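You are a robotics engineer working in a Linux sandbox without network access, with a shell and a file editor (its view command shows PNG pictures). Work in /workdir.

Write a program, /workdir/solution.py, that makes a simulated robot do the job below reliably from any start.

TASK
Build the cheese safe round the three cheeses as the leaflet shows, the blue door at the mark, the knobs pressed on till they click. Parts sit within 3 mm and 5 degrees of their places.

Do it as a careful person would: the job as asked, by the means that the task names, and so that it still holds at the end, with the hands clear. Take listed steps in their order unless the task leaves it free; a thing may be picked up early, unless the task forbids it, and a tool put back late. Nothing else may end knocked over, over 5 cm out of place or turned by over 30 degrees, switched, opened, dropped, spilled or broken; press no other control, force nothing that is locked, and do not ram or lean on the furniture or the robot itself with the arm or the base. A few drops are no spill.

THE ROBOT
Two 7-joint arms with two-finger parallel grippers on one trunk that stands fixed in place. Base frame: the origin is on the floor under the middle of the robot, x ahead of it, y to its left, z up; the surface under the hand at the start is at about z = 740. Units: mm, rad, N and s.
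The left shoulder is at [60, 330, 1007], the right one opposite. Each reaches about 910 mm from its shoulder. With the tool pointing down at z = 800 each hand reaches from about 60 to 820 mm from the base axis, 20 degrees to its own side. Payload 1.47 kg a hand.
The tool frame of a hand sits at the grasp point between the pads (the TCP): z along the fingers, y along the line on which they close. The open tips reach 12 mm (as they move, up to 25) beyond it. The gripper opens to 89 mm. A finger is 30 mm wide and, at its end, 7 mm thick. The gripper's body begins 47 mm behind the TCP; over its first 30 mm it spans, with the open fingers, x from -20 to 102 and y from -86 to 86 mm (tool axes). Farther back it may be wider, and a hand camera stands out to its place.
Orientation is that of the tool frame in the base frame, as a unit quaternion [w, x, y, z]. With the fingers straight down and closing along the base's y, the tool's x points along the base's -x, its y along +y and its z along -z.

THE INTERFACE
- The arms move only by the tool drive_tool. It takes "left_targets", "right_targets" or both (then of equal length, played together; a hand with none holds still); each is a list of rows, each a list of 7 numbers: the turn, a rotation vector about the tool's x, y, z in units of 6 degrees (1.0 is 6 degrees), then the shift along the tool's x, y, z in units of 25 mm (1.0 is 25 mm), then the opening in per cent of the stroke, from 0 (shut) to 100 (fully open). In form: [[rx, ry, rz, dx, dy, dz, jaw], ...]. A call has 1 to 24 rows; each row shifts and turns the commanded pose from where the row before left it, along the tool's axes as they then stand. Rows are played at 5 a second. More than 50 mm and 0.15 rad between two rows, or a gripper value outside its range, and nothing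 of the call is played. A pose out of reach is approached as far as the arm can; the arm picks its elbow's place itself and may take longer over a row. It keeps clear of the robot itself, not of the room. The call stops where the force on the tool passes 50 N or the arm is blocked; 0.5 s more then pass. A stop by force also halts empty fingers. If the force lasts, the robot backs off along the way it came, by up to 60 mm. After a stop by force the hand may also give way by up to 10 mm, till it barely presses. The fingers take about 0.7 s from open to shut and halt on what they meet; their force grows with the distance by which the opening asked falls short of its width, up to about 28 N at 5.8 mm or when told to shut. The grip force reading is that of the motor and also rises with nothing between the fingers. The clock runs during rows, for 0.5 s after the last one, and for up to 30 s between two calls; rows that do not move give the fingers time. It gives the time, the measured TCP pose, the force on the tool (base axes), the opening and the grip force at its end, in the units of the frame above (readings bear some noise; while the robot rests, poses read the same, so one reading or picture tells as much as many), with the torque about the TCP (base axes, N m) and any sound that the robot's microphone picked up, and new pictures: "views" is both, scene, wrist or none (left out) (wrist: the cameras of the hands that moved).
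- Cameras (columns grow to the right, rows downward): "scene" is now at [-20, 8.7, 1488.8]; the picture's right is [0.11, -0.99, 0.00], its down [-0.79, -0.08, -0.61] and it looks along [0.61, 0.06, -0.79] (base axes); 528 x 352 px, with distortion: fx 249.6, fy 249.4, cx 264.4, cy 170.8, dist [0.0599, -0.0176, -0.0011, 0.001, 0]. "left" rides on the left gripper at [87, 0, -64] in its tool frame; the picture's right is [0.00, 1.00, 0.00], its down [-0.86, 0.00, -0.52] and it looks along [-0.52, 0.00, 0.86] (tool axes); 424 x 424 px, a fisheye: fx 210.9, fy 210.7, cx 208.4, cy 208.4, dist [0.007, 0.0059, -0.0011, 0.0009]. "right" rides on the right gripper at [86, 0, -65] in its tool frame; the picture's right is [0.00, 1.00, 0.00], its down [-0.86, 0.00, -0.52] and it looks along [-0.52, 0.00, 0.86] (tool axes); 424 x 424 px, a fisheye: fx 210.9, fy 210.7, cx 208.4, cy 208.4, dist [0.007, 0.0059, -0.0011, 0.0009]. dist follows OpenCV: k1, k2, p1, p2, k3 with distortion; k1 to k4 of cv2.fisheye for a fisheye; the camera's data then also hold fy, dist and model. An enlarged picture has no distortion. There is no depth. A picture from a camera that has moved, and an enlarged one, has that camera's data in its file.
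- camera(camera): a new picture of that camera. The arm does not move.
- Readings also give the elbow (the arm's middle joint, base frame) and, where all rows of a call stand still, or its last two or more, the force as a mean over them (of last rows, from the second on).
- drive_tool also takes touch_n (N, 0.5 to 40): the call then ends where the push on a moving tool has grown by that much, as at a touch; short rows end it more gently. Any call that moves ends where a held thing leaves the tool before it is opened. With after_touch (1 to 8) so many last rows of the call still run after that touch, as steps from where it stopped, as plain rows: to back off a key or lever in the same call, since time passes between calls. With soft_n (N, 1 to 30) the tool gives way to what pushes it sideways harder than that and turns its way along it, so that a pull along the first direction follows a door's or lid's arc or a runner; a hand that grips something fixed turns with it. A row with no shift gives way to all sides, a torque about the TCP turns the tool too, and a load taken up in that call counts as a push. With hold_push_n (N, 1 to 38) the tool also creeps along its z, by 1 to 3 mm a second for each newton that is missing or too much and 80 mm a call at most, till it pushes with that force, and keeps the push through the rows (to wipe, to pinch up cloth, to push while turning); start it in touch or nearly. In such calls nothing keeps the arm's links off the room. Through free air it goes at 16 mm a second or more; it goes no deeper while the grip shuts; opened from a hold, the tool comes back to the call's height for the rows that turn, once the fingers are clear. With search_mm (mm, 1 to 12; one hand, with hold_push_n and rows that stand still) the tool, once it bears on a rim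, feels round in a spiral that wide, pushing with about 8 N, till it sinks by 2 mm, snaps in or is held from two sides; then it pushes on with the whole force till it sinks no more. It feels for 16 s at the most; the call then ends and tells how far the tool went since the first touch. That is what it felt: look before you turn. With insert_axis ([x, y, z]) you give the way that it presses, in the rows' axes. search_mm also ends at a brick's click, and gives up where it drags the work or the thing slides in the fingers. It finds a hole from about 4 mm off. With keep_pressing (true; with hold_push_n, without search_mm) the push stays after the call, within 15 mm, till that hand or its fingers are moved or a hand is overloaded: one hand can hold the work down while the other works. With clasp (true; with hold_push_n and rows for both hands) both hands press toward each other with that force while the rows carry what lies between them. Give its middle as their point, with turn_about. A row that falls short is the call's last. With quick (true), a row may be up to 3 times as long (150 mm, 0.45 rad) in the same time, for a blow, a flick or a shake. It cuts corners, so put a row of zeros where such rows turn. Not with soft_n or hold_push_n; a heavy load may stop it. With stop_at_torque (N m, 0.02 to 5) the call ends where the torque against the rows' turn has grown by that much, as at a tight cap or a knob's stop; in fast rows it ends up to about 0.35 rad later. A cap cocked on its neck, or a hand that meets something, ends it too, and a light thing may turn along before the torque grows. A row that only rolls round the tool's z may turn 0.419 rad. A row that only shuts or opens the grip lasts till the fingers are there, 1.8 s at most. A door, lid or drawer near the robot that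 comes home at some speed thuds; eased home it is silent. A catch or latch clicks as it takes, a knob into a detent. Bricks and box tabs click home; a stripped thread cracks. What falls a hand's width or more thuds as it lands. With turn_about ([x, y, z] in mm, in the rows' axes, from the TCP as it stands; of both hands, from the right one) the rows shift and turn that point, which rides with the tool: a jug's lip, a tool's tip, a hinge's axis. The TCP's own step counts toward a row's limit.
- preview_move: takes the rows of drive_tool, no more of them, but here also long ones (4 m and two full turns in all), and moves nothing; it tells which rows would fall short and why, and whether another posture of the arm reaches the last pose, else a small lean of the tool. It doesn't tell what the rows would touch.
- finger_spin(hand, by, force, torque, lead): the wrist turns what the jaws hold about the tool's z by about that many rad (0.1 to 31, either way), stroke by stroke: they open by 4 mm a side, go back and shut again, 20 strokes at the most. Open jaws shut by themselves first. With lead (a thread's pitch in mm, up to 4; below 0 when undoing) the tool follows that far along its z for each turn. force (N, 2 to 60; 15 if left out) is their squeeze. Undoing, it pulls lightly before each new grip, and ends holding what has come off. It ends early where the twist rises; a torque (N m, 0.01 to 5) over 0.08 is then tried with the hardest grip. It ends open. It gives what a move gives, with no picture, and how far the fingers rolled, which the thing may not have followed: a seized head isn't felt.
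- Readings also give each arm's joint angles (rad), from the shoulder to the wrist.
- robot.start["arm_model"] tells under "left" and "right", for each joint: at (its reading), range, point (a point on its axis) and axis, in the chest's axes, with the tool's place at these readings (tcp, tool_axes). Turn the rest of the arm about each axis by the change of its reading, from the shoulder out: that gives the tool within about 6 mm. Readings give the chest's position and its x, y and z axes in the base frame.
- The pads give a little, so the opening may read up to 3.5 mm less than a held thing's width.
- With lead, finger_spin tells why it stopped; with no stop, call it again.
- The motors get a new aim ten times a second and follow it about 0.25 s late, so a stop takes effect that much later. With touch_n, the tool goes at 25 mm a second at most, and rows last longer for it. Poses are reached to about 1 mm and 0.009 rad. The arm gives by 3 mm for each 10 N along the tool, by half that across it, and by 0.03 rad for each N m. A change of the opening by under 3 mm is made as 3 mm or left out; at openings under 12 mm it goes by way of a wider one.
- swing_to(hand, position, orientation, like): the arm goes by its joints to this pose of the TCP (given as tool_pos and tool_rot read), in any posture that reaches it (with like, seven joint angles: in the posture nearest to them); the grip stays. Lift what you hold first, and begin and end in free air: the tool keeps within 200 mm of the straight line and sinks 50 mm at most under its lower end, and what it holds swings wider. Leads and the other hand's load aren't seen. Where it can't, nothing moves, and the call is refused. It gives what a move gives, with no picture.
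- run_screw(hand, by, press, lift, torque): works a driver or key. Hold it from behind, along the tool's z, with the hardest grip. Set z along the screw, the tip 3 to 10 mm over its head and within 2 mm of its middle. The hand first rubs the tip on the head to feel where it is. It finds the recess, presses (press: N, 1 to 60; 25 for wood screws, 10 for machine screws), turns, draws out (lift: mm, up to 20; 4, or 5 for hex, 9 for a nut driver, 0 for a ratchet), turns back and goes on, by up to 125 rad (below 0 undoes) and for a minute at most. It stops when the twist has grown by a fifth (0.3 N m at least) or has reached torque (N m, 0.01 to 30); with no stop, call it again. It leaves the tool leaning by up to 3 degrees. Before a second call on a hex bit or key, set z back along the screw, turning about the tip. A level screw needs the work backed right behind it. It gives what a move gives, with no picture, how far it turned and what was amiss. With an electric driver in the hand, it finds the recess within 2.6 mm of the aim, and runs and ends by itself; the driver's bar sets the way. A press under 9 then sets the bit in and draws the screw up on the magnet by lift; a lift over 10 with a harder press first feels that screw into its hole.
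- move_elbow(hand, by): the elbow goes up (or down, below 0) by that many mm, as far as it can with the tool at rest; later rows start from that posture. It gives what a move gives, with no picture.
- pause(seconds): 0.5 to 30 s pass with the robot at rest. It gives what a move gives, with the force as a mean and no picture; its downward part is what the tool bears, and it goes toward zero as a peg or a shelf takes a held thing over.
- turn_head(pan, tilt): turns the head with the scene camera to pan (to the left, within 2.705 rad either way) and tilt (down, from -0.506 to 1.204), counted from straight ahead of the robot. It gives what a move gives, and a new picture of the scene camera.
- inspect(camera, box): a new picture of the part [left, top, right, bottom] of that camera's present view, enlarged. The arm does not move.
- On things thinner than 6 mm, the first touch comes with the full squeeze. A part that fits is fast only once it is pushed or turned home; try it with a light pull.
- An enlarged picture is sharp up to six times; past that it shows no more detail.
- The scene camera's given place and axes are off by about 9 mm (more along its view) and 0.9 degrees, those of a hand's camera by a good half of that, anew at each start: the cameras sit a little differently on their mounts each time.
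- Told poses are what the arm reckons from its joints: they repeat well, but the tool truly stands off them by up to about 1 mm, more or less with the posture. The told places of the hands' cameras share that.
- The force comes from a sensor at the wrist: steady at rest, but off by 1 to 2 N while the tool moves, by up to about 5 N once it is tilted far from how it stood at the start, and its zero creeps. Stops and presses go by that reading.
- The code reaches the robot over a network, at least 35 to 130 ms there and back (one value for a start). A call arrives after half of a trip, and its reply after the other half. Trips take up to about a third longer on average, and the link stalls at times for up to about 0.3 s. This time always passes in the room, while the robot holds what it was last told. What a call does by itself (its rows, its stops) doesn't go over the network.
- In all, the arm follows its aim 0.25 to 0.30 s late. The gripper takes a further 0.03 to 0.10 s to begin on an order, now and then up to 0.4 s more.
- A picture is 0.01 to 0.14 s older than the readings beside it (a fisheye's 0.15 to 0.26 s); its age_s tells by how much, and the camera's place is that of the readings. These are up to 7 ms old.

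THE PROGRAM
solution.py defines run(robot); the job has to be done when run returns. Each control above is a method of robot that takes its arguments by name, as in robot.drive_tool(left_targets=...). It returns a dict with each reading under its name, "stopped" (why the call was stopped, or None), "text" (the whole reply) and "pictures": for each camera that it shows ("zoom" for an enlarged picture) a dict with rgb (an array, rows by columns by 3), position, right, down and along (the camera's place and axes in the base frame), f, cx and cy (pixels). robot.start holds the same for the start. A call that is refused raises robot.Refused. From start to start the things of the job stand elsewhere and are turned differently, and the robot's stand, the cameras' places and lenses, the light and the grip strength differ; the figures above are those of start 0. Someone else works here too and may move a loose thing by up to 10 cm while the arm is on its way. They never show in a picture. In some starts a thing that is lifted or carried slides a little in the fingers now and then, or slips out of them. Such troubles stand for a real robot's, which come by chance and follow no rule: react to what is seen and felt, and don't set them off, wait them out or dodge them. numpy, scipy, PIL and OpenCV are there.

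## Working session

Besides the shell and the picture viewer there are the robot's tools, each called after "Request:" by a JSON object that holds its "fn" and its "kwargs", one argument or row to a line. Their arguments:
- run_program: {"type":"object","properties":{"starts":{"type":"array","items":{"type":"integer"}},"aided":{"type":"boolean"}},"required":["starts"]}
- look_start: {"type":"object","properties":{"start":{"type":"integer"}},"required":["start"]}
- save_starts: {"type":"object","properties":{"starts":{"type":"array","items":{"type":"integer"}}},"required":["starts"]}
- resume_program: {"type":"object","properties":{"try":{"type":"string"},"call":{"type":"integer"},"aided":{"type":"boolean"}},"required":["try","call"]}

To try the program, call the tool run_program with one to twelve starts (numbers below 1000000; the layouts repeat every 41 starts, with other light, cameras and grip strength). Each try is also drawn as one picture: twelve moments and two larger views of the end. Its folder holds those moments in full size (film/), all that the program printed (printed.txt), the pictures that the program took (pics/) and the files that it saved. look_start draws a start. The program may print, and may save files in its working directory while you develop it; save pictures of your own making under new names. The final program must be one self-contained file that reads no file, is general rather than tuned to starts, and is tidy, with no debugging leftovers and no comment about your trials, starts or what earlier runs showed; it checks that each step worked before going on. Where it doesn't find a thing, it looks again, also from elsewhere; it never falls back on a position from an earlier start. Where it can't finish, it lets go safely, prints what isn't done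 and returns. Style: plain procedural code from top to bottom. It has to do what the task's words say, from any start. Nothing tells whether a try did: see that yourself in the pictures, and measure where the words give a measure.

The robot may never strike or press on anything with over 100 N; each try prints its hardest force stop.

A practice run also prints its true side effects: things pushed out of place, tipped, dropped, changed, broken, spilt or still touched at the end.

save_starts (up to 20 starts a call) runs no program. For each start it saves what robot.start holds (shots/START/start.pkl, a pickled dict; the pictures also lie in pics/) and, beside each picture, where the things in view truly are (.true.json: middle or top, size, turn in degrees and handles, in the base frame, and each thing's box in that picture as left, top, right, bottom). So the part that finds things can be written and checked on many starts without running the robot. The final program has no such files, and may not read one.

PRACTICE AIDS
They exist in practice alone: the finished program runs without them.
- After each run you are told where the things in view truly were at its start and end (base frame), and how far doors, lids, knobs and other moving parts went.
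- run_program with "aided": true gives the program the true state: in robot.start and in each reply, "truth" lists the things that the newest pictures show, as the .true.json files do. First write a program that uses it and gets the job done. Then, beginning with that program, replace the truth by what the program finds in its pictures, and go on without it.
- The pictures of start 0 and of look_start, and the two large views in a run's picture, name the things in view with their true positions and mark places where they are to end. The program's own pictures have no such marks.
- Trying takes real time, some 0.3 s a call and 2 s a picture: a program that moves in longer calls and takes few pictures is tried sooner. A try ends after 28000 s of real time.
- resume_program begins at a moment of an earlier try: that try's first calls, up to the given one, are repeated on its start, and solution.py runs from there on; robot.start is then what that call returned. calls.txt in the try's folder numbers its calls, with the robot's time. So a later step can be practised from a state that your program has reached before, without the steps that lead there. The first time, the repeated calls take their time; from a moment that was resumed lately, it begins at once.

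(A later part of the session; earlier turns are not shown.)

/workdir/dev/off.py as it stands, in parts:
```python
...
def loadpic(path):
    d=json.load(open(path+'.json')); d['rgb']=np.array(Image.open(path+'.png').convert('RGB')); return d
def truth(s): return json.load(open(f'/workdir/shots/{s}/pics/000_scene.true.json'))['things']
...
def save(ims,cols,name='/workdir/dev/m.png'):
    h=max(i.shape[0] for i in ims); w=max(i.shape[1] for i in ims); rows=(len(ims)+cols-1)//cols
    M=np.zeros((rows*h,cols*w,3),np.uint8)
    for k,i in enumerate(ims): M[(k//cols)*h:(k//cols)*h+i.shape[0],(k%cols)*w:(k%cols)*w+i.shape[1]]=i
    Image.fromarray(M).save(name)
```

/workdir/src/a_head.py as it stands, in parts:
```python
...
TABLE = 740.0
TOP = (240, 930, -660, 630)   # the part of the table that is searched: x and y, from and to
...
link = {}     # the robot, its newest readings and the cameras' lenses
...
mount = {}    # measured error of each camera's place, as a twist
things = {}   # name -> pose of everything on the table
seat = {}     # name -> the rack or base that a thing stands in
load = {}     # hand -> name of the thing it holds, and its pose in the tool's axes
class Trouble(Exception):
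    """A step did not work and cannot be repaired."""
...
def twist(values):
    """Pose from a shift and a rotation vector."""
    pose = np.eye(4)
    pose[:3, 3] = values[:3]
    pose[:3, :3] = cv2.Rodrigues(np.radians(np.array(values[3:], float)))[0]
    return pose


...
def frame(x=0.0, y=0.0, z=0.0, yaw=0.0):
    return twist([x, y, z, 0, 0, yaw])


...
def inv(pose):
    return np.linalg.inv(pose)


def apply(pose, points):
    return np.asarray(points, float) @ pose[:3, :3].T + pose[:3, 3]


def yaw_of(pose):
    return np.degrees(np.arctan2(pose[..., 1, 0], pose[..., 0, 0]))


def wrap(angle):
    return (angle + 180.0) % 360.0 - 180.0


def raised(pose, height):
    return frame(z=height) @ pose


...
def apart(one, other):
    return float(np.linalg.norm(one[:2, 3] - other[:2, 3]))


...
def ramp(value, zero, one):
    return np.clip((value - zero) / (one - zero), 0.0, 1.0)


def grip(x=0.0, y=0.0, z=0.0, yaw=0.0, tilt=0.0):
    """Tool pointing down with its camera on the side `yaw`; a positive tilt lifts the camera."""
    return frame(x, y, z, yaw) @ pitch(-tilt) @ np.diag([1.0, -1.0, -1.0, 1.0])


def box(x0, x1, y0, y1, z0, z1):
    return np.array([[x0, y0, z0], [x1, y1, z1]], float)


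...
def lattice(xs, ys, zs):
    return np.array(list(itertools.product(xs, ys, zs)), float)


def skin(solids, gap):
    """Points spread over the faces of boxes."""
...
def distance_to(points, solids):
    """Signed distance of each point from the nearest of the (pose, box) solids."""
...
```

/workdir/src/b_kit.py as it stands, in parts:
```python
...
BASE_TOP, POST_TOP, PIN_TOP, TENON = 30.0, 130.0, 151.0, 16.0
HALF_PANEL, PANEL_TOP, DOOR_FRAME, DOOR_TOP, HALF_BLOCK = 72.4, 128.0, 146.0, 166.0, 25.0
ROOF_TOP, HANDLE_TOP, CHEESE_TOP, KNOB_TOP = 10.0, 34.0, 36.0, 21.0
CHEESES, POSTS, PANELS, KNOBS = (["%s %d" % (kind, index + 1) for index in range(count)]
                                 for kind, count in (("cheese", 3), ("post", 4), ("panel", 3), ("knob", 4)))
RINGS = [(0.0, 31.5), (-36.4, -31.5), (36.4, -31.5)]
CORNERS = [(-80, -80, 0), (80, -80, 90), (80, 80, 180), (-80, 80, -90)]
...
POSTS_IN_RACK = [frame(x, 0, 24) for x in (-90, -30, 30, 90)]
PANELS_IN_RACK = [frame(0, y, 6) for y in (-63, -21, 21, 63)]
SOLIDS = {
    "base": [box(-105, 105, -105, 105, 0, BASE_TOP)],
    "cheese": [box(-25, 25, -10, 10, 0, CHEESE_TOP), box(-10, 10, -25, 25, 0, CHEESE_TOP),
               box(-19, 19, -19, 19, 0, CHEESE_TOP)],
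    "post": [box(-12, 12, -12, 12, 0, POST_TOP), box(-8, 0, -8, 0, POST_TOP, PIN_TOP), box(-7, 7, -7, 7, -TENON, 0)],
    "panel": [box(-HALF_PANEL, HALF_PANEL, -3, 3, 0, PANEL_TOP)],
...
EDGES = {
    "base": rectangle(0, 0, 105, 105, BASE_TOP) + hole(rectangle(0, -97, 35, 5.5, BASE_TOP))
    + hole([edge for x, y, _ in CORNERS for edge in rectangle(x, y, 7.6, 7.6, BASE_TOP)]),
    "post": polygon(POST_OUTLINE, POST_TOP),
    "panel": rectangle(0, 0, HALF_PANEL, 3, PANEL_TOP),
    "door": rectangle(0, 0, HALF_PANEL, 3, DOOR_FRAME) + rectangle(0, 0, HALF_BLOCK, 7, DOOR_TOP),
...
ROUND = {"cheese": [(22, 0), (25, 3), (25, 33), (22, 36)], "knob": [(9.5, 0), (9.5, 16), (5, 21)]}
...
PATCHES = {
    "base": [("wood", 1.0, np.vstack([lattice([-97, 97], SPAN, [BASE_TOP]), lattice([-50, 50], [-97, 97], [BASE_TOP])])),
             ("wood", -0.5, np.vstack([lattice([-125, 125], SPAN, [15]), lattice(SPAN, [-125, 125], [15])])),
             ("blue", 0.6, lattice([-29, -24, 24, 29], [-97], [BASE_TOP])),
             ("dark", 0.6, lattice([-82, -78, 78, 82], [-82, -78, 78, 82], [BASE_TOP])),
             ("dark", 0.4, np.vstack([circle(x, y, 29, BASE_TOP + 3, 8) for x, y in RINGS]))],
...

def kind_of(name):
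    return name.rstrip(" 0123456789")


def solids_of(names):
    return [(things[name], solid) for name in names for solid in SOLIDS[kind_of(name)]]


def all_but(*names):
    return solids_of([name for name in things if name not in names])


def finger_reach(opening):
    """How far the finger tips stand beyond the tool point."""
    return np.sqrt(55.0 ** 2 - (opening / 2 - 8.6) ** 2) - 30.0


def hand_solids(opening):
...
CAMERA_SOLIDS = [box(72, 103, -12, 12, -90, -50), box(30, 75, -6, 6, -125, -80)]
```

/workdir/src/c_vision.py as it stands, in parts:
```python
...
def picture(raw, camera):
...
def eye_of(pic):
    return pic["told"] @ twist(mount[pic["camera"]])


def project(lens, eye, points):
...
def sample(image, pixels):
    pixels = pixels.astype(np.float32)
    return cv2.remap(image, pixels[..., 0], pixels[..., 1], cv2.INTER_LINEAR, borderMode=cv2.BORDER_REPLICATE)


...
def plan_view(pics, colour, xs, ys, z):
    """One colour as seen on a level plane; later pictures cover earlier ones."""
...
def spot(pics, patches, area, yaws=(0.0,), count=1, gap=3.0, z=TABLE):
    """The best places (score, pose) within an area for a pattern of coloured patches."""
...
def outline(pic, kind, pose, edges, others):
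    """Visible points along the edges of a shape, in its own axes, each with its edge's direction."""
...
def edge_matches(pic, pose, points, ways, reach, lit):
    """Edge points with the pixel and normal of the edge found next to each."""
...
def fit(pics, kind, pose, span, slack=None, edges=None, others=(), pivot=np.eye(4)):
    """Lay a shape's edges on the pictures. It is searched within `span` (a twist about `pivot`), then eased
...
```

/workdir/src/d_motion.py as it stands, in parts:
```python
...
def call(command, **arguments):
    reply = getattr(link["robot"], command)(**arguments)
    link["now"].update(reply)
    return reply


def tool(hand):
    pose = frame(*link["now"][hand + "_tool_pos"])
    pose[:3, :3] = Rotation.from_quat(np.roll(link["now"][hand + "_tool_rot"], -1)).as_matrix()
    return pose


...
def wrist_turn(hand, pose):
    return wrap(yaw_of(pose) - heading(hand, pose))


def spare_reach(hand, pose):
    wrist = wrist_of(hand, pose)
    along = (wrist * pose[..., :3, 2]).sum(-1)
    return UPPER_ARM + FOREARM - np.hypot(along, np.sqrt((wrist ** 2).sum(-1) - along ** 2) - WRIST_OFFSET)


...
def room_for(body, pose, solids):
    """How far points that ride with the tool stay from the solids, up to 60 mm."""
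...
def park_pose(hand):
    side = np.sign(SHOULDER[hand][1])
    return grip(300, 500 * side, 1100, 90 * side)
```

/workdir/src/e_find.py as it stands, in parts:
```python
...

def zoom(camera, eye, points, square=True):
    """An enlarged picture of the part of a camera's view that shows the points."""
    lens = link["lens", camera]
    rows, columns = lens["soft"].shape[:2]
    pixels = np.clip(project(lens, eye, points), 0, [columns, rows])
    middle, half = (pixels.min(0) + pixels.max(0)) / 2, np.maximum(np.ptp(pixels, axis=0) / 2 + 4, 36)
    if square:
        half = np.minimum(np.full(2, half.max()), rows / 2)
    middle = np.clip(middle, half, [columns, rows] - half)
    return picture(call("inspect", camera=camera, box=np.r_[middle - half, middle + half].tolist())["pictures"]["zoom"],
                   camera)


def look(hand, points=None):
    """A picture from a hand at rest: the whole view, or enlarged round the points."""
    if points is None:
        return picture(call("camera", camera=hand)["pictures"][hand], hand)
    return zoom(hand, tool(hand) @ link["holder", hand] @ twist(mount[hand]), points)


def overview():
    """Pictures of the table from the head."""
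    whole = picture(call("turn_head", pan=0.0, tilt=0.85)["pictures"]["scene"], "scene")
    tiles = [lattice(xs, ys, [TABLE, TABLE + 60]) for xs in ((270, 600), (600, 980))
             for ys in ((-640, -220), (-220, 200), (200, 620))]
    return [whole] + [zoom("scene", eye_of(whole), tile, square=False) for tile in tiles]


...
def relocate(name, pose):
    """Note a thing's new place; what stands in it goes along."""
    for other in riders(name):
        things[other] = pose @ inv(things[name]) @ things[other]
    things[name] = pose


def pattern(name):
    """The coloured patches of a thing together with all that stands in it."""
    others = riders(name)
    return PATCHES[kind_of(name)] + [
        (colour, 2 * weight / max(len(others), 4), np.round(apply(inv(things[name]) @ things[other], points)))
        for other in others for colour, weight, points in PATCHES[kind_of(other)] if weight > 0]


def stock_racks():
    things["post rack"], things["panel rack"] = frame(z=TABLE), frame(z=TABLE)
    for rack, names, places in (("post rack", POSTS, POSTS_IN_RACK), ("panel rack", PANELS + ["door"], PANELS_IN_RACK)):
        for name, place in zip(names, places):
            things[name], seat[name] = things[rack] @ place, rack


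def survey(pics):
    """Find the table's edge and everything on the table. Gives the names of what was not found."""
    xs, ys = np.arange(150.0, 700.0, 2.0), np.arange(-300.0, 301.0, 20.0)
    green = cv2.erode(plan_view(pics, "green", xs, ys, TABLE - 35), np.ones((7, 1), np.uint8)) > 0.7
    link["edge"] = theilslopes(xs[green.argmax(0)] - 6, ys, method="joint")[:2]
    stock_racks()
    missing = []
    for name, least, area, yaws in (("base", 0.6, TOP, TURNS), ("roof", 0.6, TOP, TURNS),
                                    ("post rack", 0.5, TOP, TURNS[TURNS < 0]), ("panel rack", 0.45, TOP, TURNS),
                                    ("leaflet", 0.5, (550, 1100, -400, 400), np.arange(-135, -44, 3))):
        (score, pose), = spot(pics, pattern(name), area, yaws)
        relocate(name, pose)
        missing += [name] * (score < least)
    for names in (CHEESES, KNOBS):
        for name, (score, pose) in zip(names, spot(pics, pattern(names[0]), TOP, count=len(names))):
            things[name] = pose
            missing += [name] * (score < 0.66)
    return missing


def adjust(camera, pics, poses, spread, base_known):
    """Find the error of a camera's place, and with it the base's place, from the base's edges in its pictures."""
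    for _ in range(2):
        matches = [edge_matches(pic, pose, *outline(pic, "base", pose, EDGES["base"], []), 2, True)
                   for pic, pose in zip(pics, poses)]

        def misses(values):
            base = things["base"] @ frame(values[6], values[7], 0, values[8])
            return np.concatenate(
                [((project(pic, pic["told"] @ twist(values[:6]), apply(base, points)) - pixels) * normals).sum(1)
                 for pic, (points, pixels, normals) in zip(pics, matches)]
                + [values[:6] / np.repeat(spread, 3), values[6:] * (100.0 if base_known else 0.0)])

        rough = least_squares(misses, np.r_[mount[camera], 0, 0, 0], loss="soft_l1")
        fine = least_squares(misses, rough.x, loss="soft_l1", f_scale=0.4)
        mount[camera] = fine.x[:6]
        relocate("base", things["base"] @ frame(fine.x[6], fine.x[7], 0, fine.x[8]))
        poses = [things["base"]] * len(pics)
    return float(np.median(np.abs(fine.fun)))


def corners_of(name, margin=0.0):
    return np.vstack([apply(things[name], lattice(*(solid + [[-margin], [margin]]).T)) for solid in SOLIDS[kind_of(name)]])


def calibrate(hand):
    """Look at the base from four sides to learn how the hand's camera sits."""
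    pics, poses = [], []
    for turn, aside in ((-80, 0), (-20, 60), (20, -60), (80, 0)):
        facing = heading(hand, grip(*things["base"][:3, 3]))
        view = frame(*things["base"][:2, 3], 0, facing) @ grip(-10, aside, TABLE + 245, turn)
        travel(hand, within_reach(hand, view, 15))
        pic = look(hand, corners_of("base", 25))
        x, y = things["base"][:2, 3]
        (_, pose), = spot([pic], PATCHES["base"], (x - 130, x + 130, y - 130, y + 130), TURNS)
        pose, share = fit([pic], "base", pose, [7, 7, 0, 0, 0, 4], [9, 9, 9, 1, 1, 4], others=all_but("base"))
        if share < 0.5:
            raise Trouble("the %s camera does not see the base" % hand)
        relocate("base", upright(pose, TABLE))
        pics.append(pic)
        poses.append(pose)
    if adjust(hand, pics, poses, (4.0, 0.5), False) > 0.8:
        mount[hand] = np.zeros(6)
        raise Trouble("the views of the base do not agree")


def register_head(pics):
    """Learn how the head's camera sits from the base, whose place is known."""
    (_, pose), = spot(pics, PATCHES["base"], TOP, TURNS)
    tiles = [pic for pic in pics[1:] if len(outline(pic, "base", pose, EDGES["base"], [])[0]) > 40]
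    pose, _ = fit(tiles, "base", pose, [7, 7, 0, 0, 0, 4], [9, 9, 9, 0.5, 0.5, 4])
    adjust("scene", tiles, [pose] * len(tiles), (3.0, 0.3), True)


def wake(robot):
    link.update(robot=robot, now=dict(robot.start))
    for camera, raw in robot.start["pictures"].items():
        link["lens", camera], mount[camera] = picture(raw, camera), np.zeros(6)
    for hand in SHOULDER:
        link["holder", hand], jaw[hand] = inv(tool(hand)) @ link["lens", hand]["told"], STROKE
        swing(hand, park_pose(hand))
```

```bash
cd /workdir; ls -l --time-style=full-iso runs/009_start*/calls.txt | awk '{print $7,$9}' | sort | head -12 | cut -c1-8,19- | tr '\n' ' '
python - <<'EOF'
s=open('/workdir/src/e_find.py').read()
a=s.index('def zoom('); b=s.index('def look(')
s=s[:a]+'''def zoom(camera, eye, points):
    """An enlarged picture of the part of a camera's view that shows the points."""
    lens = link["lens", camera]
    size = np.array(lens["soft"].shape[1::-1], float)
    local = apply(inv(eye), points)
    flat = np.clip(local[:, :2] / np.maximum(local[:, 2:], 1.0), -1.3, 1.3)
    half = size * max(np.max(np.ptp(flat, axis=0) / size) / 2, 36 / lens["f"] / size[1])
    window = (flat.min(0) + flat.max(0)) / 2 + half * np.array([[-1, -1], [1, -1], [1, 1], [-1, 1]])
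    pixels = np.clip(project(lens, np.eye(4), np.c_[window, np.ones(4)]), 0, size)
    left, top = np.maximum(pixels[0], [pixels[3, 0], pixels[1, 1]])
    right, bottom = np.minimum(pixels[2], [pixels[1, 0], pixels[3, 1]])
    if min(right - left, bottom - top) < 20:
        return picture(call("camera", camera=camera)["pictures"][camera], camera)
    return picture(call("inspect", camera=camera, box=[left, top, right, bottom])["pictures"]["zoom"], camera)


'''+s[b:]
s=s.replace('''    if points is None:
        return picture(call("camera"''','''    call("pause", seconds=0.5)
    if points is None:
        return picture(call("camera"''')
s=s.replace('zoom("scene", eye_of(whole), tile, square=False)','zoom("scene", eye_of(whole), tile)')
s=s.replace('''((270, 600), (600, 980))''','''((260, 610), (590, 980))''').replace('((-640, -220), (-220, 200), (200, 620))','((-650, -210), (-230, 210), (190, 630))')
a=s.index('def adjust('); b=s.index('def corners_of(')
s=s[:a]+'''def adjust(camera, pics, poses, spread, base_known):
    """Find the error of a camera's place, and with it the base's place, from the base's edges in its pictures.
    `spread` is what the camera's shift, its turn and the arm's own error in each view may amount to."""
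    scale = np.r_[np.repeat(spread[:2], 3), np.full(3, 0.01 if base_known else 1e3), np.full(3 * len(pics), spread[2])]
    matches = [edge_matches(pic, pose, *outline(pic, "base", pose, EDGES["base"], []), 2, True)
               for pic, pose in zip(pics, poses)]

    def misses(values):
        base = things["base"] @ frame(values[6], values[7], 0, values[8])
        eyes = [frame(*error) @ pic["told"] @ twist(values[:6]) for pic, error in zip(pics, values[9:].reshape(-1, 3))]
        pixels = np.concatenate([((project(pic, eye, apply(base, points)) - found) * normals).sum(1)
                                 for pic, eye, (points, found, normals) in zip(pics, eyes, matches)])
        return np.r_[pixels / (1 + (pixels / 0.5) ** 2) ** 0.25, values / scale]

    solved = least_squares(misses, np.r_[mount[camera], np.zeros(len(scale) - 6)], x_scale="jac")
    mount[camera] = solved.x[:6]
    relocate("base", things["base"] @ frame(solved.x[6], solved.x[7], 0, solved.x[8]))
    return max(np.median(np.abs(solved.fun)) / 0.6, np.abs(solved.x[9:]).max() / 2.5) < 1


'''+s[b:]
s=s.replace('if adjust(hand, pics, poses, (4.0, 0.5), False) > 0.8:','if not adjust(hand, pics, poses, (5.0, 0.35, 0.5), False):')
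s=s.replace('(3.0, 0.3), True)','(8.0, 0.6, 0.01), True)')
s=s.replace('((-80, 0), (-20, 60), (20, -60), (80, 0))','((-85, 0), (-25, 70), (25, -70), (85, 0))')
a=s.index('def survey('); b=s.index('def adjust(')
s=s[:a]+'''def loose(names):
    return [name for name in names if name in things and name not in seat]


def survey(pics, afresh=False):
    """Find what stands on the table in pictures from the head. Gives the names of what was not found."""
    if afresh:
        xs, ys = np.arange(150.0, 700.0, 2.0), np.arange(-300.0, 301.0, 20.0)
        green = cv2.erode(plan_view(pics, "green", xs, ys, TABLE - 35), np.ones((7, 1), np.uint8)) > 0.7
        link["edge"] = theilslopes(xs[green.argmax(0)] - 6, ys, method="joint")[:2]
        things.update({name: frame(z=TABLE, yaw=-90) for name in list(LEAST_SCORE) + CHEESES + KNOBS})
        for rack, names, places in (("post rack", POSTS, POSTS_IN_RACK), ("panel rack", PANELS + ["door"], PANELS_IN_RACK)):
            for name, place in zip(names, places):
                things[name], seat[name] = things[rack] @ place, rack
    missing = []
    for name in loose(LEAST_SCORE):
        sweep = 44 if name == "leaflet" or not afresh else 90 if name == "post rack" else 180
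        (score, pose), = spot(pics, pattern(name), TOP, yaw_of(things[name]) + np.arange(-sweep, sweep, 3))
        if score < LEAST_SCORE[name]:
            missing.append(name)
        elif afresh or apart(pose, things[name]) > 12:
            relocate(name, pose)
    for names in (loose(CHEESES), loose(KNOBS)):
        found = spot(pics, pattern(names[0]), TOP, count=len(names) + 4) if names else []
        found = [pose for score, pose in found if score > 0.66
                 and distance_to(raised(pose, 5)[:3, 3], solids_of(loose(LEAST_SCORE))) > 0][:len(names)]
        while names and found:
            name, index = min(itertools.product(names, range(len(found))),
                              key=lambda pair: apart(things[pair[0]], found[pair[1]]))
            things[name] = found.pop(index)
            names.remove(name)
        missing += names
    return missing


def on_table(points):
    """How far points lie behind the table's front edge."""
    return points[..., 0] - np.polyval(link["edge"], points[..., 1])


'''+s[b:]
a=s.index('def stock_racks('); b=s.index('def loose(')
s=s[:a]+s[b:]
s=s.replace('''def wake(robot):''','''def recognise(pic, name):
    """Measure a thing close to where it is thought to be. Gives its pose, or None."""
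    kind, pose, others = kind_of(name), things[name], all_but(name)
    if kind in ROUND:
        x, y, z = pose[:3, 3]
        (score, pose), = spot([pic], PATCHES[kind], (x - 15, x + 15, y - 15, y + 15), gap=1.5, z=z)
        pose, share = fit([pic], kind, pose, [4, 4, 0, 0, 0, 0], others=others)
        return pose if score > 0.5 and share > 0.6 else None
    turns = (0, 90, 180, 270) if kind == "post" and seat[name] != "base" else (0,)
    pose, share = max((fit([pic], kind, pose @ frame(yaw=turn), [12, 12, 0, 0, 0, 5], others=others) for turn in turns),
                      key=lambda found: found[1])
    return pose if share > 0.6 else None


def locate(hand, name):
    """Look at a thing from the hand. Tells whether it is where it was thought to be; if not, notes where it went."""
    points = corners_of(name, 18)
    if kind_of(name) in ("post", "panel", "door"):
        points[:, 2] = np.maximum(points[:, 2], points[:, 2].max() - 55)
    pose = recognise(look(hand, points), name)
    if pose is not None:
        near = apart(pose, things[name]) < 14 and abs(wrap(yaw_of(pose) - yaw_of(things[name]))) < 20
        relocate(name, pose)
        return near or kind_of(name) in ROUND
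    holder = seat.get(name, name)
    x, y = things[holder][:2, 3]
    kin = [other for other in things if other != holder and kind_of(other) == kind_of(holder)]
    yaws = [0.0] if kind_of(holder) in ROUND else yaw_of(things[holder]) + np.arange(-45, 45, 3)
    for score, pose in spot([look(hand)], pattern(holder), (x - 135, x + 135, y - 135, y + 135), yaws, len(kin) + 1):
        if (score > LEAST_SCORE.get(holder, 0.66) and apart(pose, things[holder]) > 6
                and all(apart(pose, things[other]) > 15 for other in kin)):
            relocate(holder, pose)
            return False
    raise Trouble("the %s is not where it was" % kind_of(name))


def wake(robot):''')
open('/workdir/src/e_find.py','w').write(s)

s=open('/workdir/src/b_kit.py').read()
s=s.replace('''

def kind_of(name):''','''LEAST_SCORE = {"base": 0.55, "roof": 0.6, "post rack": 0.5, "panel rack": 0.45, "leaflet": 0.5}


def kind_of(name):''')
open('/workdir/src/b_kit.py','w').write(s)
EOF
cat > src/f_plan.py <<'EOF'
# ---------------------------------------------------------------- planning

def pinch(low, width, yaw=0.0, tilt=0.0, x=0.0, y=0.0):
    """Tool pose that holds a thing of some width with the lowest corner of the fingers at the height `low`."""
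    lean = np.radians(tilt)
    return grip(x, y, low + 15 * abs(np.sin(lean)) + 8 * np.cos(lean), yaw, tilt) @ frame(z=8 - finger_reach(width))


# For each kind: its width in the jaws, their opening round it, how far the empty hand stays above its grip,
# how far it is lifted to come free, and how high it is held over its place.
HANDLING = {"cheese": (50, 68, 48, 25, 80), "post": (24, 42, 72, 30, 46), "panel": (6, 28, 40, 32, 160),
            "roof": (12, 40, 40, 20, 32), "knob": (19, 42, 40, 20, 40), "door": (2 * HALF_BLOCK, 70, 36, 32, 168)}
SAME_TURNS = {"cheese": range(0, 360, 15), "knob": range(0, 360, 15), "panel": (0, 180), "door": (0, 180),
              "post": (0,), "roof": (0,)}
GRIPS = {
    "cheese": [(abs(tilt) / 8, pinch(9, 50, 0, tilt)) for tilt in (0, 12, -12, 24)],
    "post": [(abs(tilt) / 6, pinch(POST_TOP - 39, 24, yaw, tilt)) for yaw in (0, 90, 180, 270) for tilt in (0, 12, -12)],
    "panel": [(abs(tilt) / 4, pinch(PANEL_TOP - 20, 6, 0, tilt)) for tilt in (0, 7, -7, -14)],
    "roof": [(abs(tilt) / 6, pinch(ROOF_TOP + 3.5, 12, yaw, tilt)) for yaw in (0, 180) for tilt in (0, 10, -10, 20)],
    "knob": [(abs(tilt) / 6, pinch(3.5, 19, 0, tilt)) for tilt in (0, 12, -12, 24)],
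    "door": [(abs(tilt) / 8, pinch(DOOR_FRAME + 3, 2 * HALF_BLOCK, 90, tilt)) for tilt in (0, 8, 16, 24, -8, -16)],
}

# The base is slid by two of its rings, or by one ring and the rim: (cost, width, tool pose).
SLIDING_GRIPS = [
    (cost + abs(tilt) / 2, width, pinch(BASE_TOP + 0.8, width, yaw + flip, tilt, x, y))
    for cost, width, x, y, yaw in ((0, 28, 0, -31.5, 90), (0, 28, 18.2, 0, 30), (0, 28, -18.2, 0, 150),
                                   (1, 51, 0, 79.5, 0), (1, 46, 81.9, -31.5, 90), (1, 46, -81.9, -31.5, 90),
                                   (1, 51, 36.4, -79.5, 0), (1, 51, -36.4, -79.5, 0))
    for flip in (0, 180) for tilt in (0,)]

PLACES = {
    "cheese": [frame(x, y, BASE_TOP) for x, y in RINGS],
    "post": [frame(x, y, BASE_TOP, yaw) for x, y, yaw in CORNERS],
    "panel": [frame(80, 0, BASE_TOP, 90), frame(0, 80, BASE_TOP), frame(-80, 0, BASE_TOP, 90)],
    "roof": [frame(z=BASE_TOP + POST_TOP)],
    "knob": [frame(1.05 * x, 1.05 * y, BASE_TOP + POST_TOP + ROOF_TOP) for x, y, _ in CORNERS],
    "door": [frame(0, -80, BASE_TOP)],
}
HANDS = {"cheese": ("right", "left"), "post": ("left",), "panel": ("left",), "roof": ("right",),
         "knob": ("right", "left"), "door": ("left",)}
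BARRED = 100.0


def strain(hand, poses):
    """How ill tool poses suit an arm: near 0 if they are easy, BARRED if they cannot be taken."""
    spare, turn = spare_reach(hand, poses), np.abs(wrist_turn(hand, poses))
    return 3 * ramp(spare, 35, 5) + (turn / 140) ** 2 + BARRED * ((spare < 5) | (turn > 145))


def best_pose(hand, poses, lift, width, solids):
    """The cheapest (cost, pose) of some tool poses, from each of which the hand has to rise by `lift`."""
    body, best = skin(hand_solids(width) + CAMERA_SOLIDS, 16.0), (BARRED, poses[0])
    costs = [strain(hand, raised(pose, lift)) + abs(wrap(yaw_of(pose) - yaw_of(tool(hand)))) / 200 for pose in poses]
    for index in np.argsort(costs):
        if costs[index] < best[0]:
            room = min(room_for(body, raised(poses[index], up), solids) for up in (0, 20, 40))
            best = min(best, (costs[index] + 4 * ramp(room, 16, 2) + BARRED * (room < 2), poses[index]),
                       key=lambda option: option[0])
    return best


def best_hold(hand, kind, pose, grasp, lift, solids):
    """The cheapest (cost, tool pose) that holds a thing of some kind standing at `pose` by a given grasp."""
    return best_pose(hand, [pose @ frame(yaw=turn) @ grasp for turn in SAME_TURNS[kind]], lift, HANDLING[kind][1], solids)


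def choose_grasp(names, goal, hands):
    """The cheapest (cost, hand, name, tool pose) to take one of some like things and set it at the goal."""
    kind = kind_of(names[0])
    _, _, above, free, over = HANDLING[kind]
    best = (BARRED, None, None, None)
    for hand, (cost, grasp) in itertools.product(hands, GRIPS[kind]):
        cost += 2.0 * (hand != link.get("at work", hand))
        if cost < best[0] and goal is not None:
            cost += best_hold(hand, kind, goal, grasp, over, all_but(*names))[0]
        for name in names:
            if cost < best[0]:
                more, pose = best_hold(hand, kind, things[name], grasp, max(above, free), all_but(name))
                best = min(best, (cost + more + apart(pose, tool(hand)) / 300, hand, name, pose), key=lambda option: option[0])
    return best


def slide_path(site):
    """Poses of the base on its way to a site; it turns mostly at the end."""
    base = things["base"]
    turn = wrap(yaw_of(site) - yaw_of(base))
    return [frame(*(base + share * (site - base))[:3, 3], yaw_of(base) + turn * share ** 2) for share in np.linspace(0, 1, 13)]


def in_the_way(path):
    """The cheeses and knobs that the base would run into, and the knobs that would end too close to it."""
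    swept = [(pose, SOLIDS["base"][0]) for pose in path]
    gap = {name: distance_to(raised(things[name], 15)[:3, 3], swept[1:]) for name in loose(CHEESES + KNOBS)}
    return [name for name in gap if (len(path) > 1 and gap[name] < (36 if name in CHEESES else 20))
            or (name in KNOBS and distance_to(raised(things[name], 15)[:3, 3], swept[-1:]) < 58)]


def sliding_grip(path):
    """The cheapest (cost, hand, width, grasp) by which a hand can slide the base along a path."""
    solids = all_but("base", *CHEESES, *KNOBS)
    options = sorted(((cost + strain(hand, np.array(path) @ grasp).max() + 2.0 * (hand == "left"), hand, width, grasp)
                      for hand in SHOULDER for cost, width, grasp in SLIDING_GRIPS
                      if np.abs(np.diff(wrist_turn(hand, np.array(path) @ grasp))).max() < 90),
                     key=lambda option: option[0])
    for cost, hand, width, grasp in options:
        body = skin(hand_solids(width + 20) + CAMERA_SOLIDS, 16.0)
        if cost < BARRED and all(room_for(body, pose @ grasp, solids) > 10 for pose in path[::2]):
            return cost, hand, width, grasp
    return BARRED, None, None, None


def site_strain(sites):
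    """How hard it would be to build on the base at each of some poses."""
    total = 0.0
    for kind in ("post", "panel", "roof", "knob", "door"):
        for place in PLACES[kind]:
            over = sites @ raised(place, HANDLING[kind][4])
            total += (0.3 if kind in ("post", "knob") else 1.0) * np.min(
                [cost + strain(hand, over @ (frame(yaw=turn) @ grasp))
                 for hand in HANDS[kind] for turn in SAME_TURNS[kind][::3 if kind == "knob" else 1]
                 for cost, grasp in GRIPS[kind] if (cost, kind) != (0, "door")], axis=0)
    return total


def choose_site():
    """Where to build: the path of the base to a place that both hands reach well, as short as may be."""
    base, fixed = things["base"], solids_of(["post rack", "panel rack", "roof", "leaflet"])
    rim = skin([box(-105, 105, -105, 105, 5, 5)], 21.0)
    rim = rim[np.abs(rim).max(1) == 105]
    spots = lattice(np.arange(380, 680, 12), np.arange(-200, 220, 12), [0])
    sites = np.tile(np.array([frame(z=TABLE, yaw=yaw_of(base) + turn) for turn in range(-135, 136, 15)]), (len(spots), 1, 1, 1))
    sites[..., :2, 3] = spots[:, None, :2]
    sites = np.concatenate([[base], sites.reshape(-1, 4, 4)])
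    outlines = rim @ sites[:, :3, :3].transpose(0, 2, 1) + sites[:, None, :3, 3]
    room, inside = distance_to(outlines, fixed).min(1), on_table(outlines).min(1)
    usable = (room > 16) & (inside > 6)
    usable[0] = True
    sites, room, inside = sites[usable], room[usable], inside[usable]
    costs = (site_strain(sites) + 3 * ramp(room, 35, 16) + 2 * ramp(inside, 25, 6)
             + np.linalg.norm(sites[:, :2, 3] - base[:2, 3], axis=1) / 100 + np.abs(wrap(yaw_of(sites) - yaw_of(base))) / 40)
    stuck = {name for name in loose(CHEESES + KNOBS) if choose_grasp([name], None, ("right",))[1] is None}
    best = (np.inf, [base])
    for index in np.argsort(costs)[:3000]:
        if costs[index] >= best[0]:
            break
        path = slide_path(sites[index]) if index else [base]
        rooms = distance_to(np.array([apply(pose, rim) for pose in path]), fixed).min(1)
        blockers = in_the_way(path)
        cost = costs[index] + 0.8 * len(blockers) + 20 * len(stuck.intersection(blockers))
        if cost < best[0] and rooms.min() > min(rooms[0] - 0.5, 14):
            best = min(best, (cost + (2 + 0.3 * sliding_grip(path)[0] if index else 0), path), key=lambda option: option[0])
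    return best[1]


def free_place(name, path):
    """The nearest good place on the table for a cheese or knob, off the path of the base."""
    points = lattice(np.arange(300, 720, 12), np.arange(-560, 120, 12), [TABLE + 5])
    room = np.min([distance_to(points, all_but(name, *CHEESES, *KNOBS)) - 20, on_table(points),
                   distance_to(points, solids_of([other for other in CHEESES + KNOBS if other != name])),
                   distance_to(points, [(pose, SOLIDS["base"][0]) for pose in path]) - 30], axis=0)
    far = np.linalg.norm(points[:, :2] - SHOULDER["right"][:2], axis=1)
    cost = np.linalg.norm(points[:, :2] - things[name][:2, 3], axis=1) + 20 * np.maximum(60 - room, 0) + 5 * np.maximum(far - 620, 0)
    return frame(*points[cost.argmin(), :2], TABLE)


EOF
cat > dev/p.py <<'EOF'
exec(open('/workdir/dev/off.py').read())
link['now']={}
for h in SHOULDER:
    P=park_pose(h); link['now'][h+'_tool_pos']=P[:3,3]; link['now'][h+'_tool_rot']=np.roll(Rotation.from_matrix(P[:3,:3]).as_quat(),1); link['now'][h+'_gripper_width']=88
ims=[]
def plot(path,extra=()):
    im=np.full((350,560,3),255,np.uint8)
    px=lambda p:np.rint(np.c_[(560-p[:,1])/2,(950-p[:,0])/2]).astype(np.int32)
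    def poly(pose,solid,c,t=1): cv2.polylines(im,[px(apply(pose,[[solid[0,0],solid[0,1],0],[solid[1,0],solid[0,1],0],[solid[1,0],solid[1,1],0],[solid[0,0],solid[1,1],0]]))],True,c,t)
    bl=in_the_way(path)
    for n in things: poly(things[n],SOLIDS[kind_of(n)][0],(255,0,0) if n in bl else (0,0,0))
    for p in path[::3]: poly(p,SOLIDS['base'][0],(200,200,255))
    poly(path[-1],SOLIDS['base'][0],(0,0,255),2)
    for p in (path[0],path[-1]): poly(p,box(-35,35,-100,-92,0,0),(0,0,255),2)
    for p in extra: poly(p,box(-8,8,-8,8,0,0),(0,160,0),2)
    cv2.polylines(im,[px(np.array([[np.polyval(link['edge'],y),y] for y in(-600,600)]))],False,(0,150,0))
    return im
for s in (map(int,sys.argv[1:]) if sys.argv[1:] else range(12)):
    things.clear(); seat.clear(); mount['scene']=np.zeros(6)
    pics=[picture(p,'scene') for p in pickle.load(open(f'runs/009_start{s}/survey.pkl','rb'))]
    b=[frame(*x['centre'][:2],740,x['yaw']) for x in truth(s) if 'base' in x['name']][0]
    things['base']=b; register_head(pics); m=survey(pics,True); t=time.time()
    path=choose_site(); t=time.time()-t; site=path[-1]; bl=in_the_way(path)
    g=sliding_grip(path) if len(path)>1 else (0,None,None)
    print(s,m,'site',site[:2,3],'turn',round(wrap(yaw_of(site)-yaw_of(b))),'dL',round(apart(site,frame(60,330))),'strain',site_strain(site[None]),'grip',round(g[0],1),g[1:3],bl,f'{t:.1f}s')
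    ims.append(plot(path,[free_place(n,path) for n in bl]))
save(ims,3)
EOF
python dev/p.py
```

```text
00:00:00 runs/009_start0/calls.txt 00:00:00 runs/009_start1/calls.txt 00:00:00 runs/009_start10/calls.txt 00:00:00 runs/009_start11/calls.txt 00:00:00 runs/009_start2/calls.txt 00:00:00 runs/009_start3/calls.txt 00:00:00 runs/009_start4/calls.txt 00:00:00 runs/009_start5/calls.txt 00:00:00 runs/009_start6/calls.txt 00:00:00 runs/009_start7/calls.txt 00:00:00 runs/009_start8/calls.txt 00:00:00 runs/009_start9/calls.txt 0 [] site [524. -80.] turn -15 dL 619 strain [10.47] grip 1.3 ('right', 51) ['cheese 1', 'knob 2', 'knob 3', 'knob 4'] 1.0s
1 [] site [512.  64.] turn 16 dL 524 strain [1.48] grip 0.0 ('right', 28) ['knob 2', 'knob 3'] 3.4s
2 [] site [536. 100.] turn 1 dL 529 strain [1.8] grip 0.3 ('right', 28) ['knob 1', 'knob 2', 'knob 3'] 3.7s
3 [] site [500.  28.] turn -1 dL 534 strain [1.48] grip 0.0 ('right', 28) ['knob 2', 'knob 3'] 3.0s
4 [] site [656.  40.] turn -29 dL 663 strain [118.6] grip 1.2 ('right', 51) ['knob 1', 'knob 2', 'knob 4'] 0.8s
5 [] site [488. -20.] turn 1 dL 553 strain [2.01] grip 0.0 ('right', 28) ['knob 1', 'knob 2', 'knob 3', 'knob 4'] 1.2s
6 [] site [512.  52.] turn -1 dL 531 strain [1.93] grip 0.0 ('right', 28) ['knob 1', 'knob 2', 'knob 3', 'knob 4'] 2.5s
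7 [] site [536.  88.] turn 46 dL 534 strain [1.49] grip 1.1 ('right', 51) ['knob 1', 'knob 2', 'knob 3', 'knob 4'] 2.9s
8 [] site [548. 100.] turn 1 dL 539 strain [1.92] grip 0.0 ('right', 28) ['knob 1', 'knob 3', 'knob 4'] 4.3s
9 [] site [584.  16.] turn 46 dL 611 strain [7.36] grip 1.2 ('right', 46) ['cheese 1', 'knob 1', 'knob 2', 'knob 3', 'knob 4'] 1.4s
10 [] site [510.  93.] turn -1 dL 509 strain [1.43] grip 0 (None, None) ['knob 3', 'knob 4'] 1.4s
11 [] site [488. -32.] turn -15 dL 561 strain [3.51] grip 0.0 ('right', 28) ['cheese 1', 'knob 1', 'knob 2', 'knob 3', 'knob 4'] 0.9s
```

View /workdir/dev/m.png

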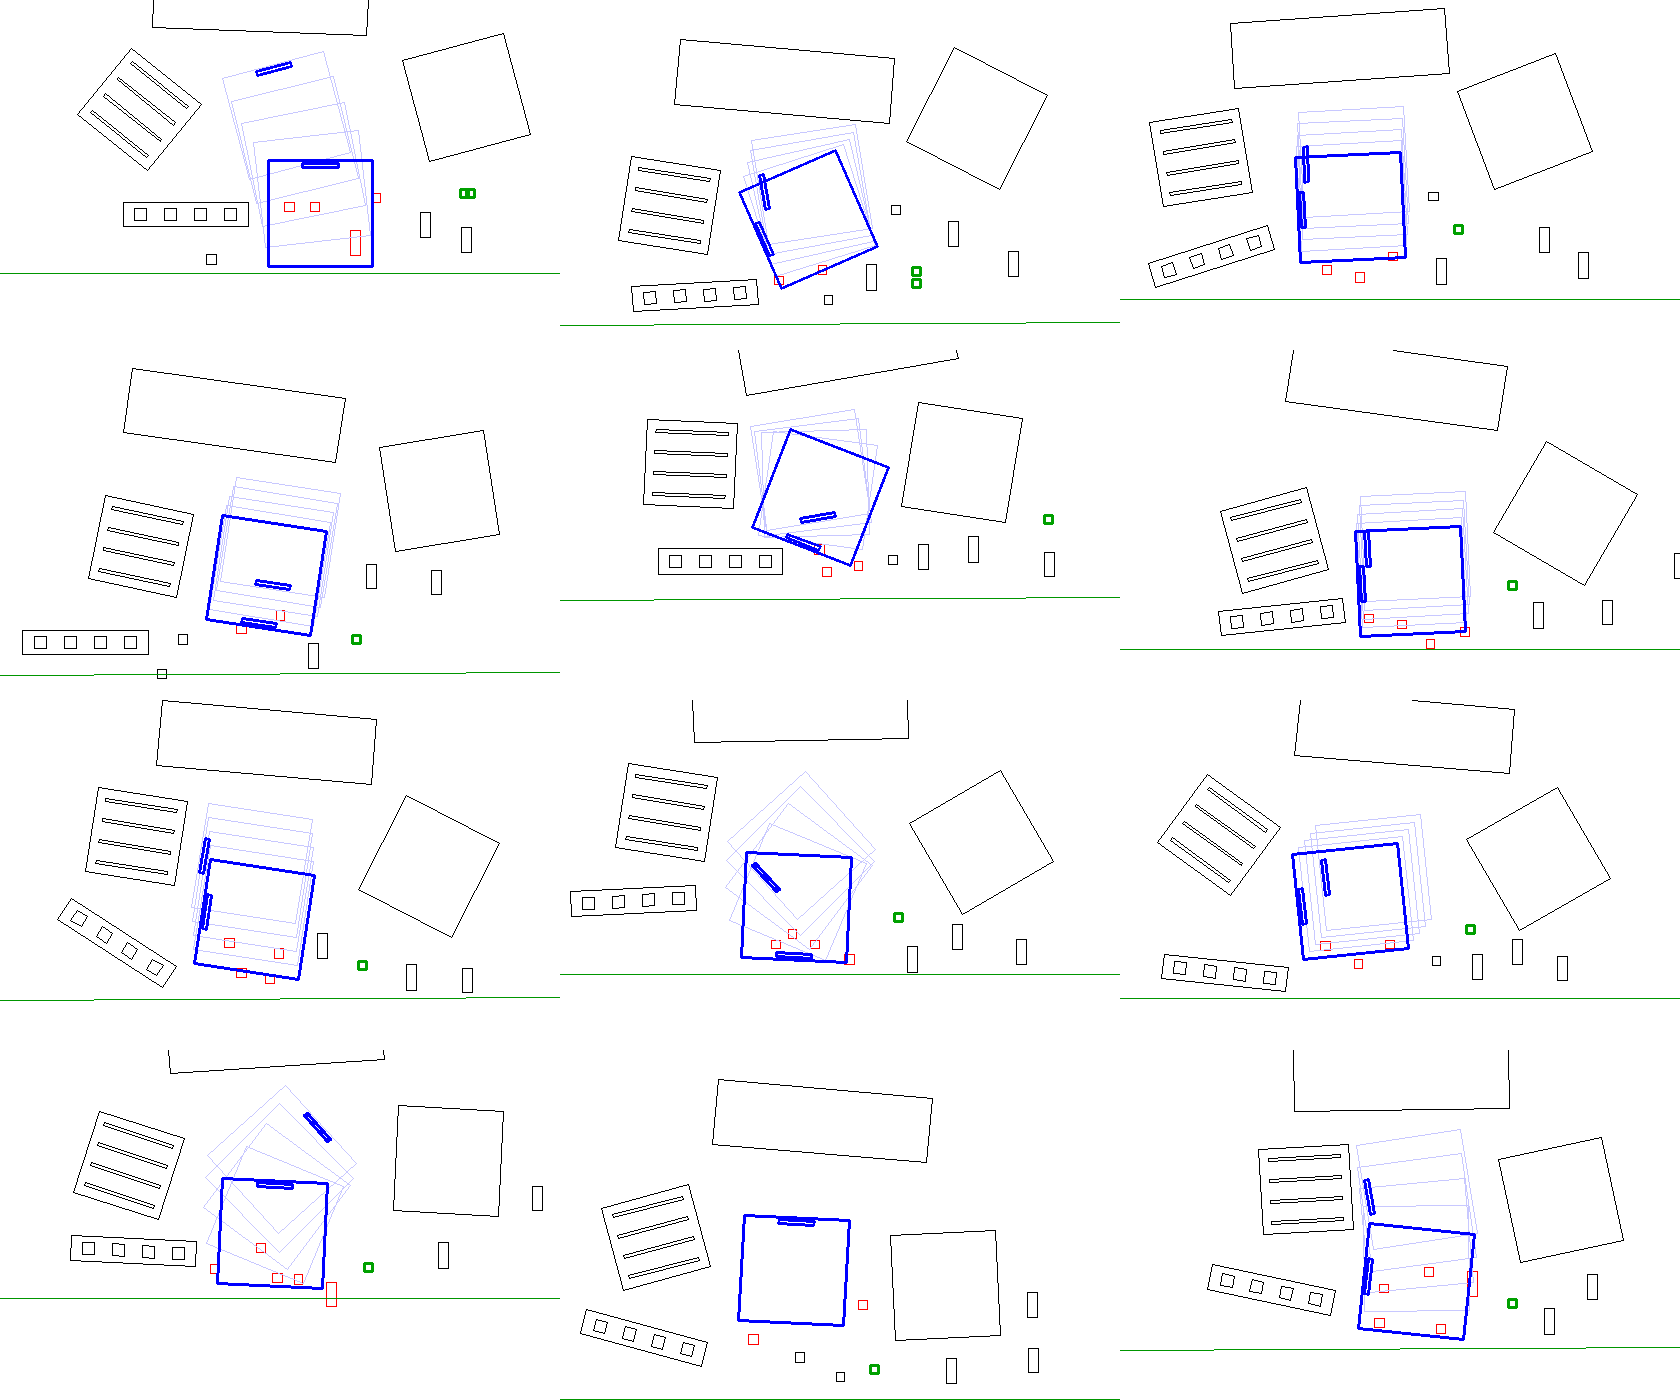

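```bash
cd /workdir; python - <<'EOF'
s=open('/workdir/src/f_plan.py').read()
s=s.replace('''[(abs(tilt) / 4, pinch(PANEL_TOP - 20, 6, 0, tilt)) for tilt in (0, 7, -7, -14)],''','''[(abs(tilt) / 5 + x / 15, pinch(PANEL_TOP - 20, 6, 0, tilt, x))
              for tilt, x in ((0, 0), (7, 0), (-7, 0), (-14, 10), (-14, 30), (-21, 35))],''')
s=s.replace('''    spots = lattice(np.arange(380, 680, 12), np.arange(-200, 220, 12), [0])
    sites = np.tile(np.array([frame(z=TABLE, yaw=yaw_of(base) + turn) for turn in range(-135, 136, 15)]), (len(spots), 1, 1, 1))
''','''    spots = lattice(np.arange(420, 660, 10), np.arange(-180, 180, 10), [0])
    yaws = [yaw_of(base)] + [yaw for yaw in range(-180, 180, 15) if abs(wrap(yaw - yaw_of(base))) < 120]
    sites = np.tile(np.array([frame(z=TABLE, yaw=yaw) for yaw in yaws]), (len(spots), 1, 1, 1))
''')
s=s.replace('(room > 16) & (inside > 6)','(room > 12) & (inside > -10)').replace('3 * ramp(room, 35, 16) + 2 * ramp(inside, 25, 6)','4 * ramp(room, 35, 12) + 5 * ramp(inside, 20, -10)').replace('min(rooms[0] - 0.5, 14)','min(rooms[0] - 0.5, 11)')
open('/workdir/src/f_plan.py','w').write(s)
EOF
python dev/p.py 0 4 9 11 7
cat > dev/b.py <<'EOF'
exec(open('/workdir/dev/off.py').read())
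CAM=np.eye(4); CAM[:3]=np.array([[0,1,0],[-.856,0,-.517],[-.517,0,.856],[87,0,-64]]).T
def load(p,hand,w=88):
    raw=loadpic(p); told=np.eye(4); told[:3]=np.array([raw["right"], raw["down"], raw["along"], raw["position"]], float).T
    globals()['tool']=lambda h:told@inv(CAM); globals()['opening']=lambda h:w
    return picture(raw,hand)
def ortho(pic,pose,z,hx,hy,res):
    xs=np.arange(-hx,hx+.01,res); ys=np.arange(hy,-hy-.01,-res)
    P=np.stack(np.meshgrid(xs,ys,[z]),-1)[:,:,0]
    im=sample(np.asarray(pic['rgb']),project(pic,eye_of(pic),apply(pose,P))).copy()
    for v in range(-200,200,10):
        i=int((v+hx)/res); j=int((hy-v)/res)
        if 0<=i<im.shape[1]: im[::4,i]=(255,255,255) if v%50==0 else (0,0,0)
        if 0<=j<im.shape[0]: im[j,::4]=(255,255,255) if v%50==0 else (0,0,0)
    return im
P='runs/003_start0/pics/'
a=load(P+'021_zoom','left'); b=load(P+'027_zoom','left')
Q,sh=fit([a],'post',frame(521,156,764,89),[16,16,0,0,0,5]); print(Q[:3,3],sh)
R,sh=fit([b],'panel',frame(688,324,746,-127),[16,16,0,0,0,5]); print(R[:3,3],sh)
save([ortho(a,Q@frame(30,0,0),0,140,60,.4),ortho(b,R@frame(0,63,-6),24,120,120,.4)],2)
EOF
python dev/b.py
```

```text
0 [] site [530. -80.] turn -15 dL 624 strain [10.42] grip 1.3 ('right', 51) ['cheese 1', 'knob 2', 'knob 3', 'knob 4'] 1.1s
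4 [] site [640.  30.] turn -38 dL 653 strain [114.33] grip 1.2 ('right', 51) ['knob 1', 'knob 2', 'knob 4'] 0.9s
9 [] site [580.  20.] turn 49 dL 605 strain [6.81] grip 1.2 ('right', 46) ['cheese 1', 'knob 1', 'knob 2', 'knob 3', 'knob 4'] 1.7s
11 [] site [470. -40.] turn -9 dL 552 strain [1.97] grip 0.0 ('right', 28) ['cheese 1', 'knob 1', 'knob 2', 'knob 3', 'knob 4'] 1.2s
7 [] site [550. 100.] turn -26 dL 541 strain [1.91] grip 1.1 ('right', 51) ['knob 1', 'knob 2', 'knob 3', 'knob 4'] 4.0s
[508.34 154.99 764.  ] 0.9146341463414634
[675.69 326.78 746.  ] 0.9649122807017544
```

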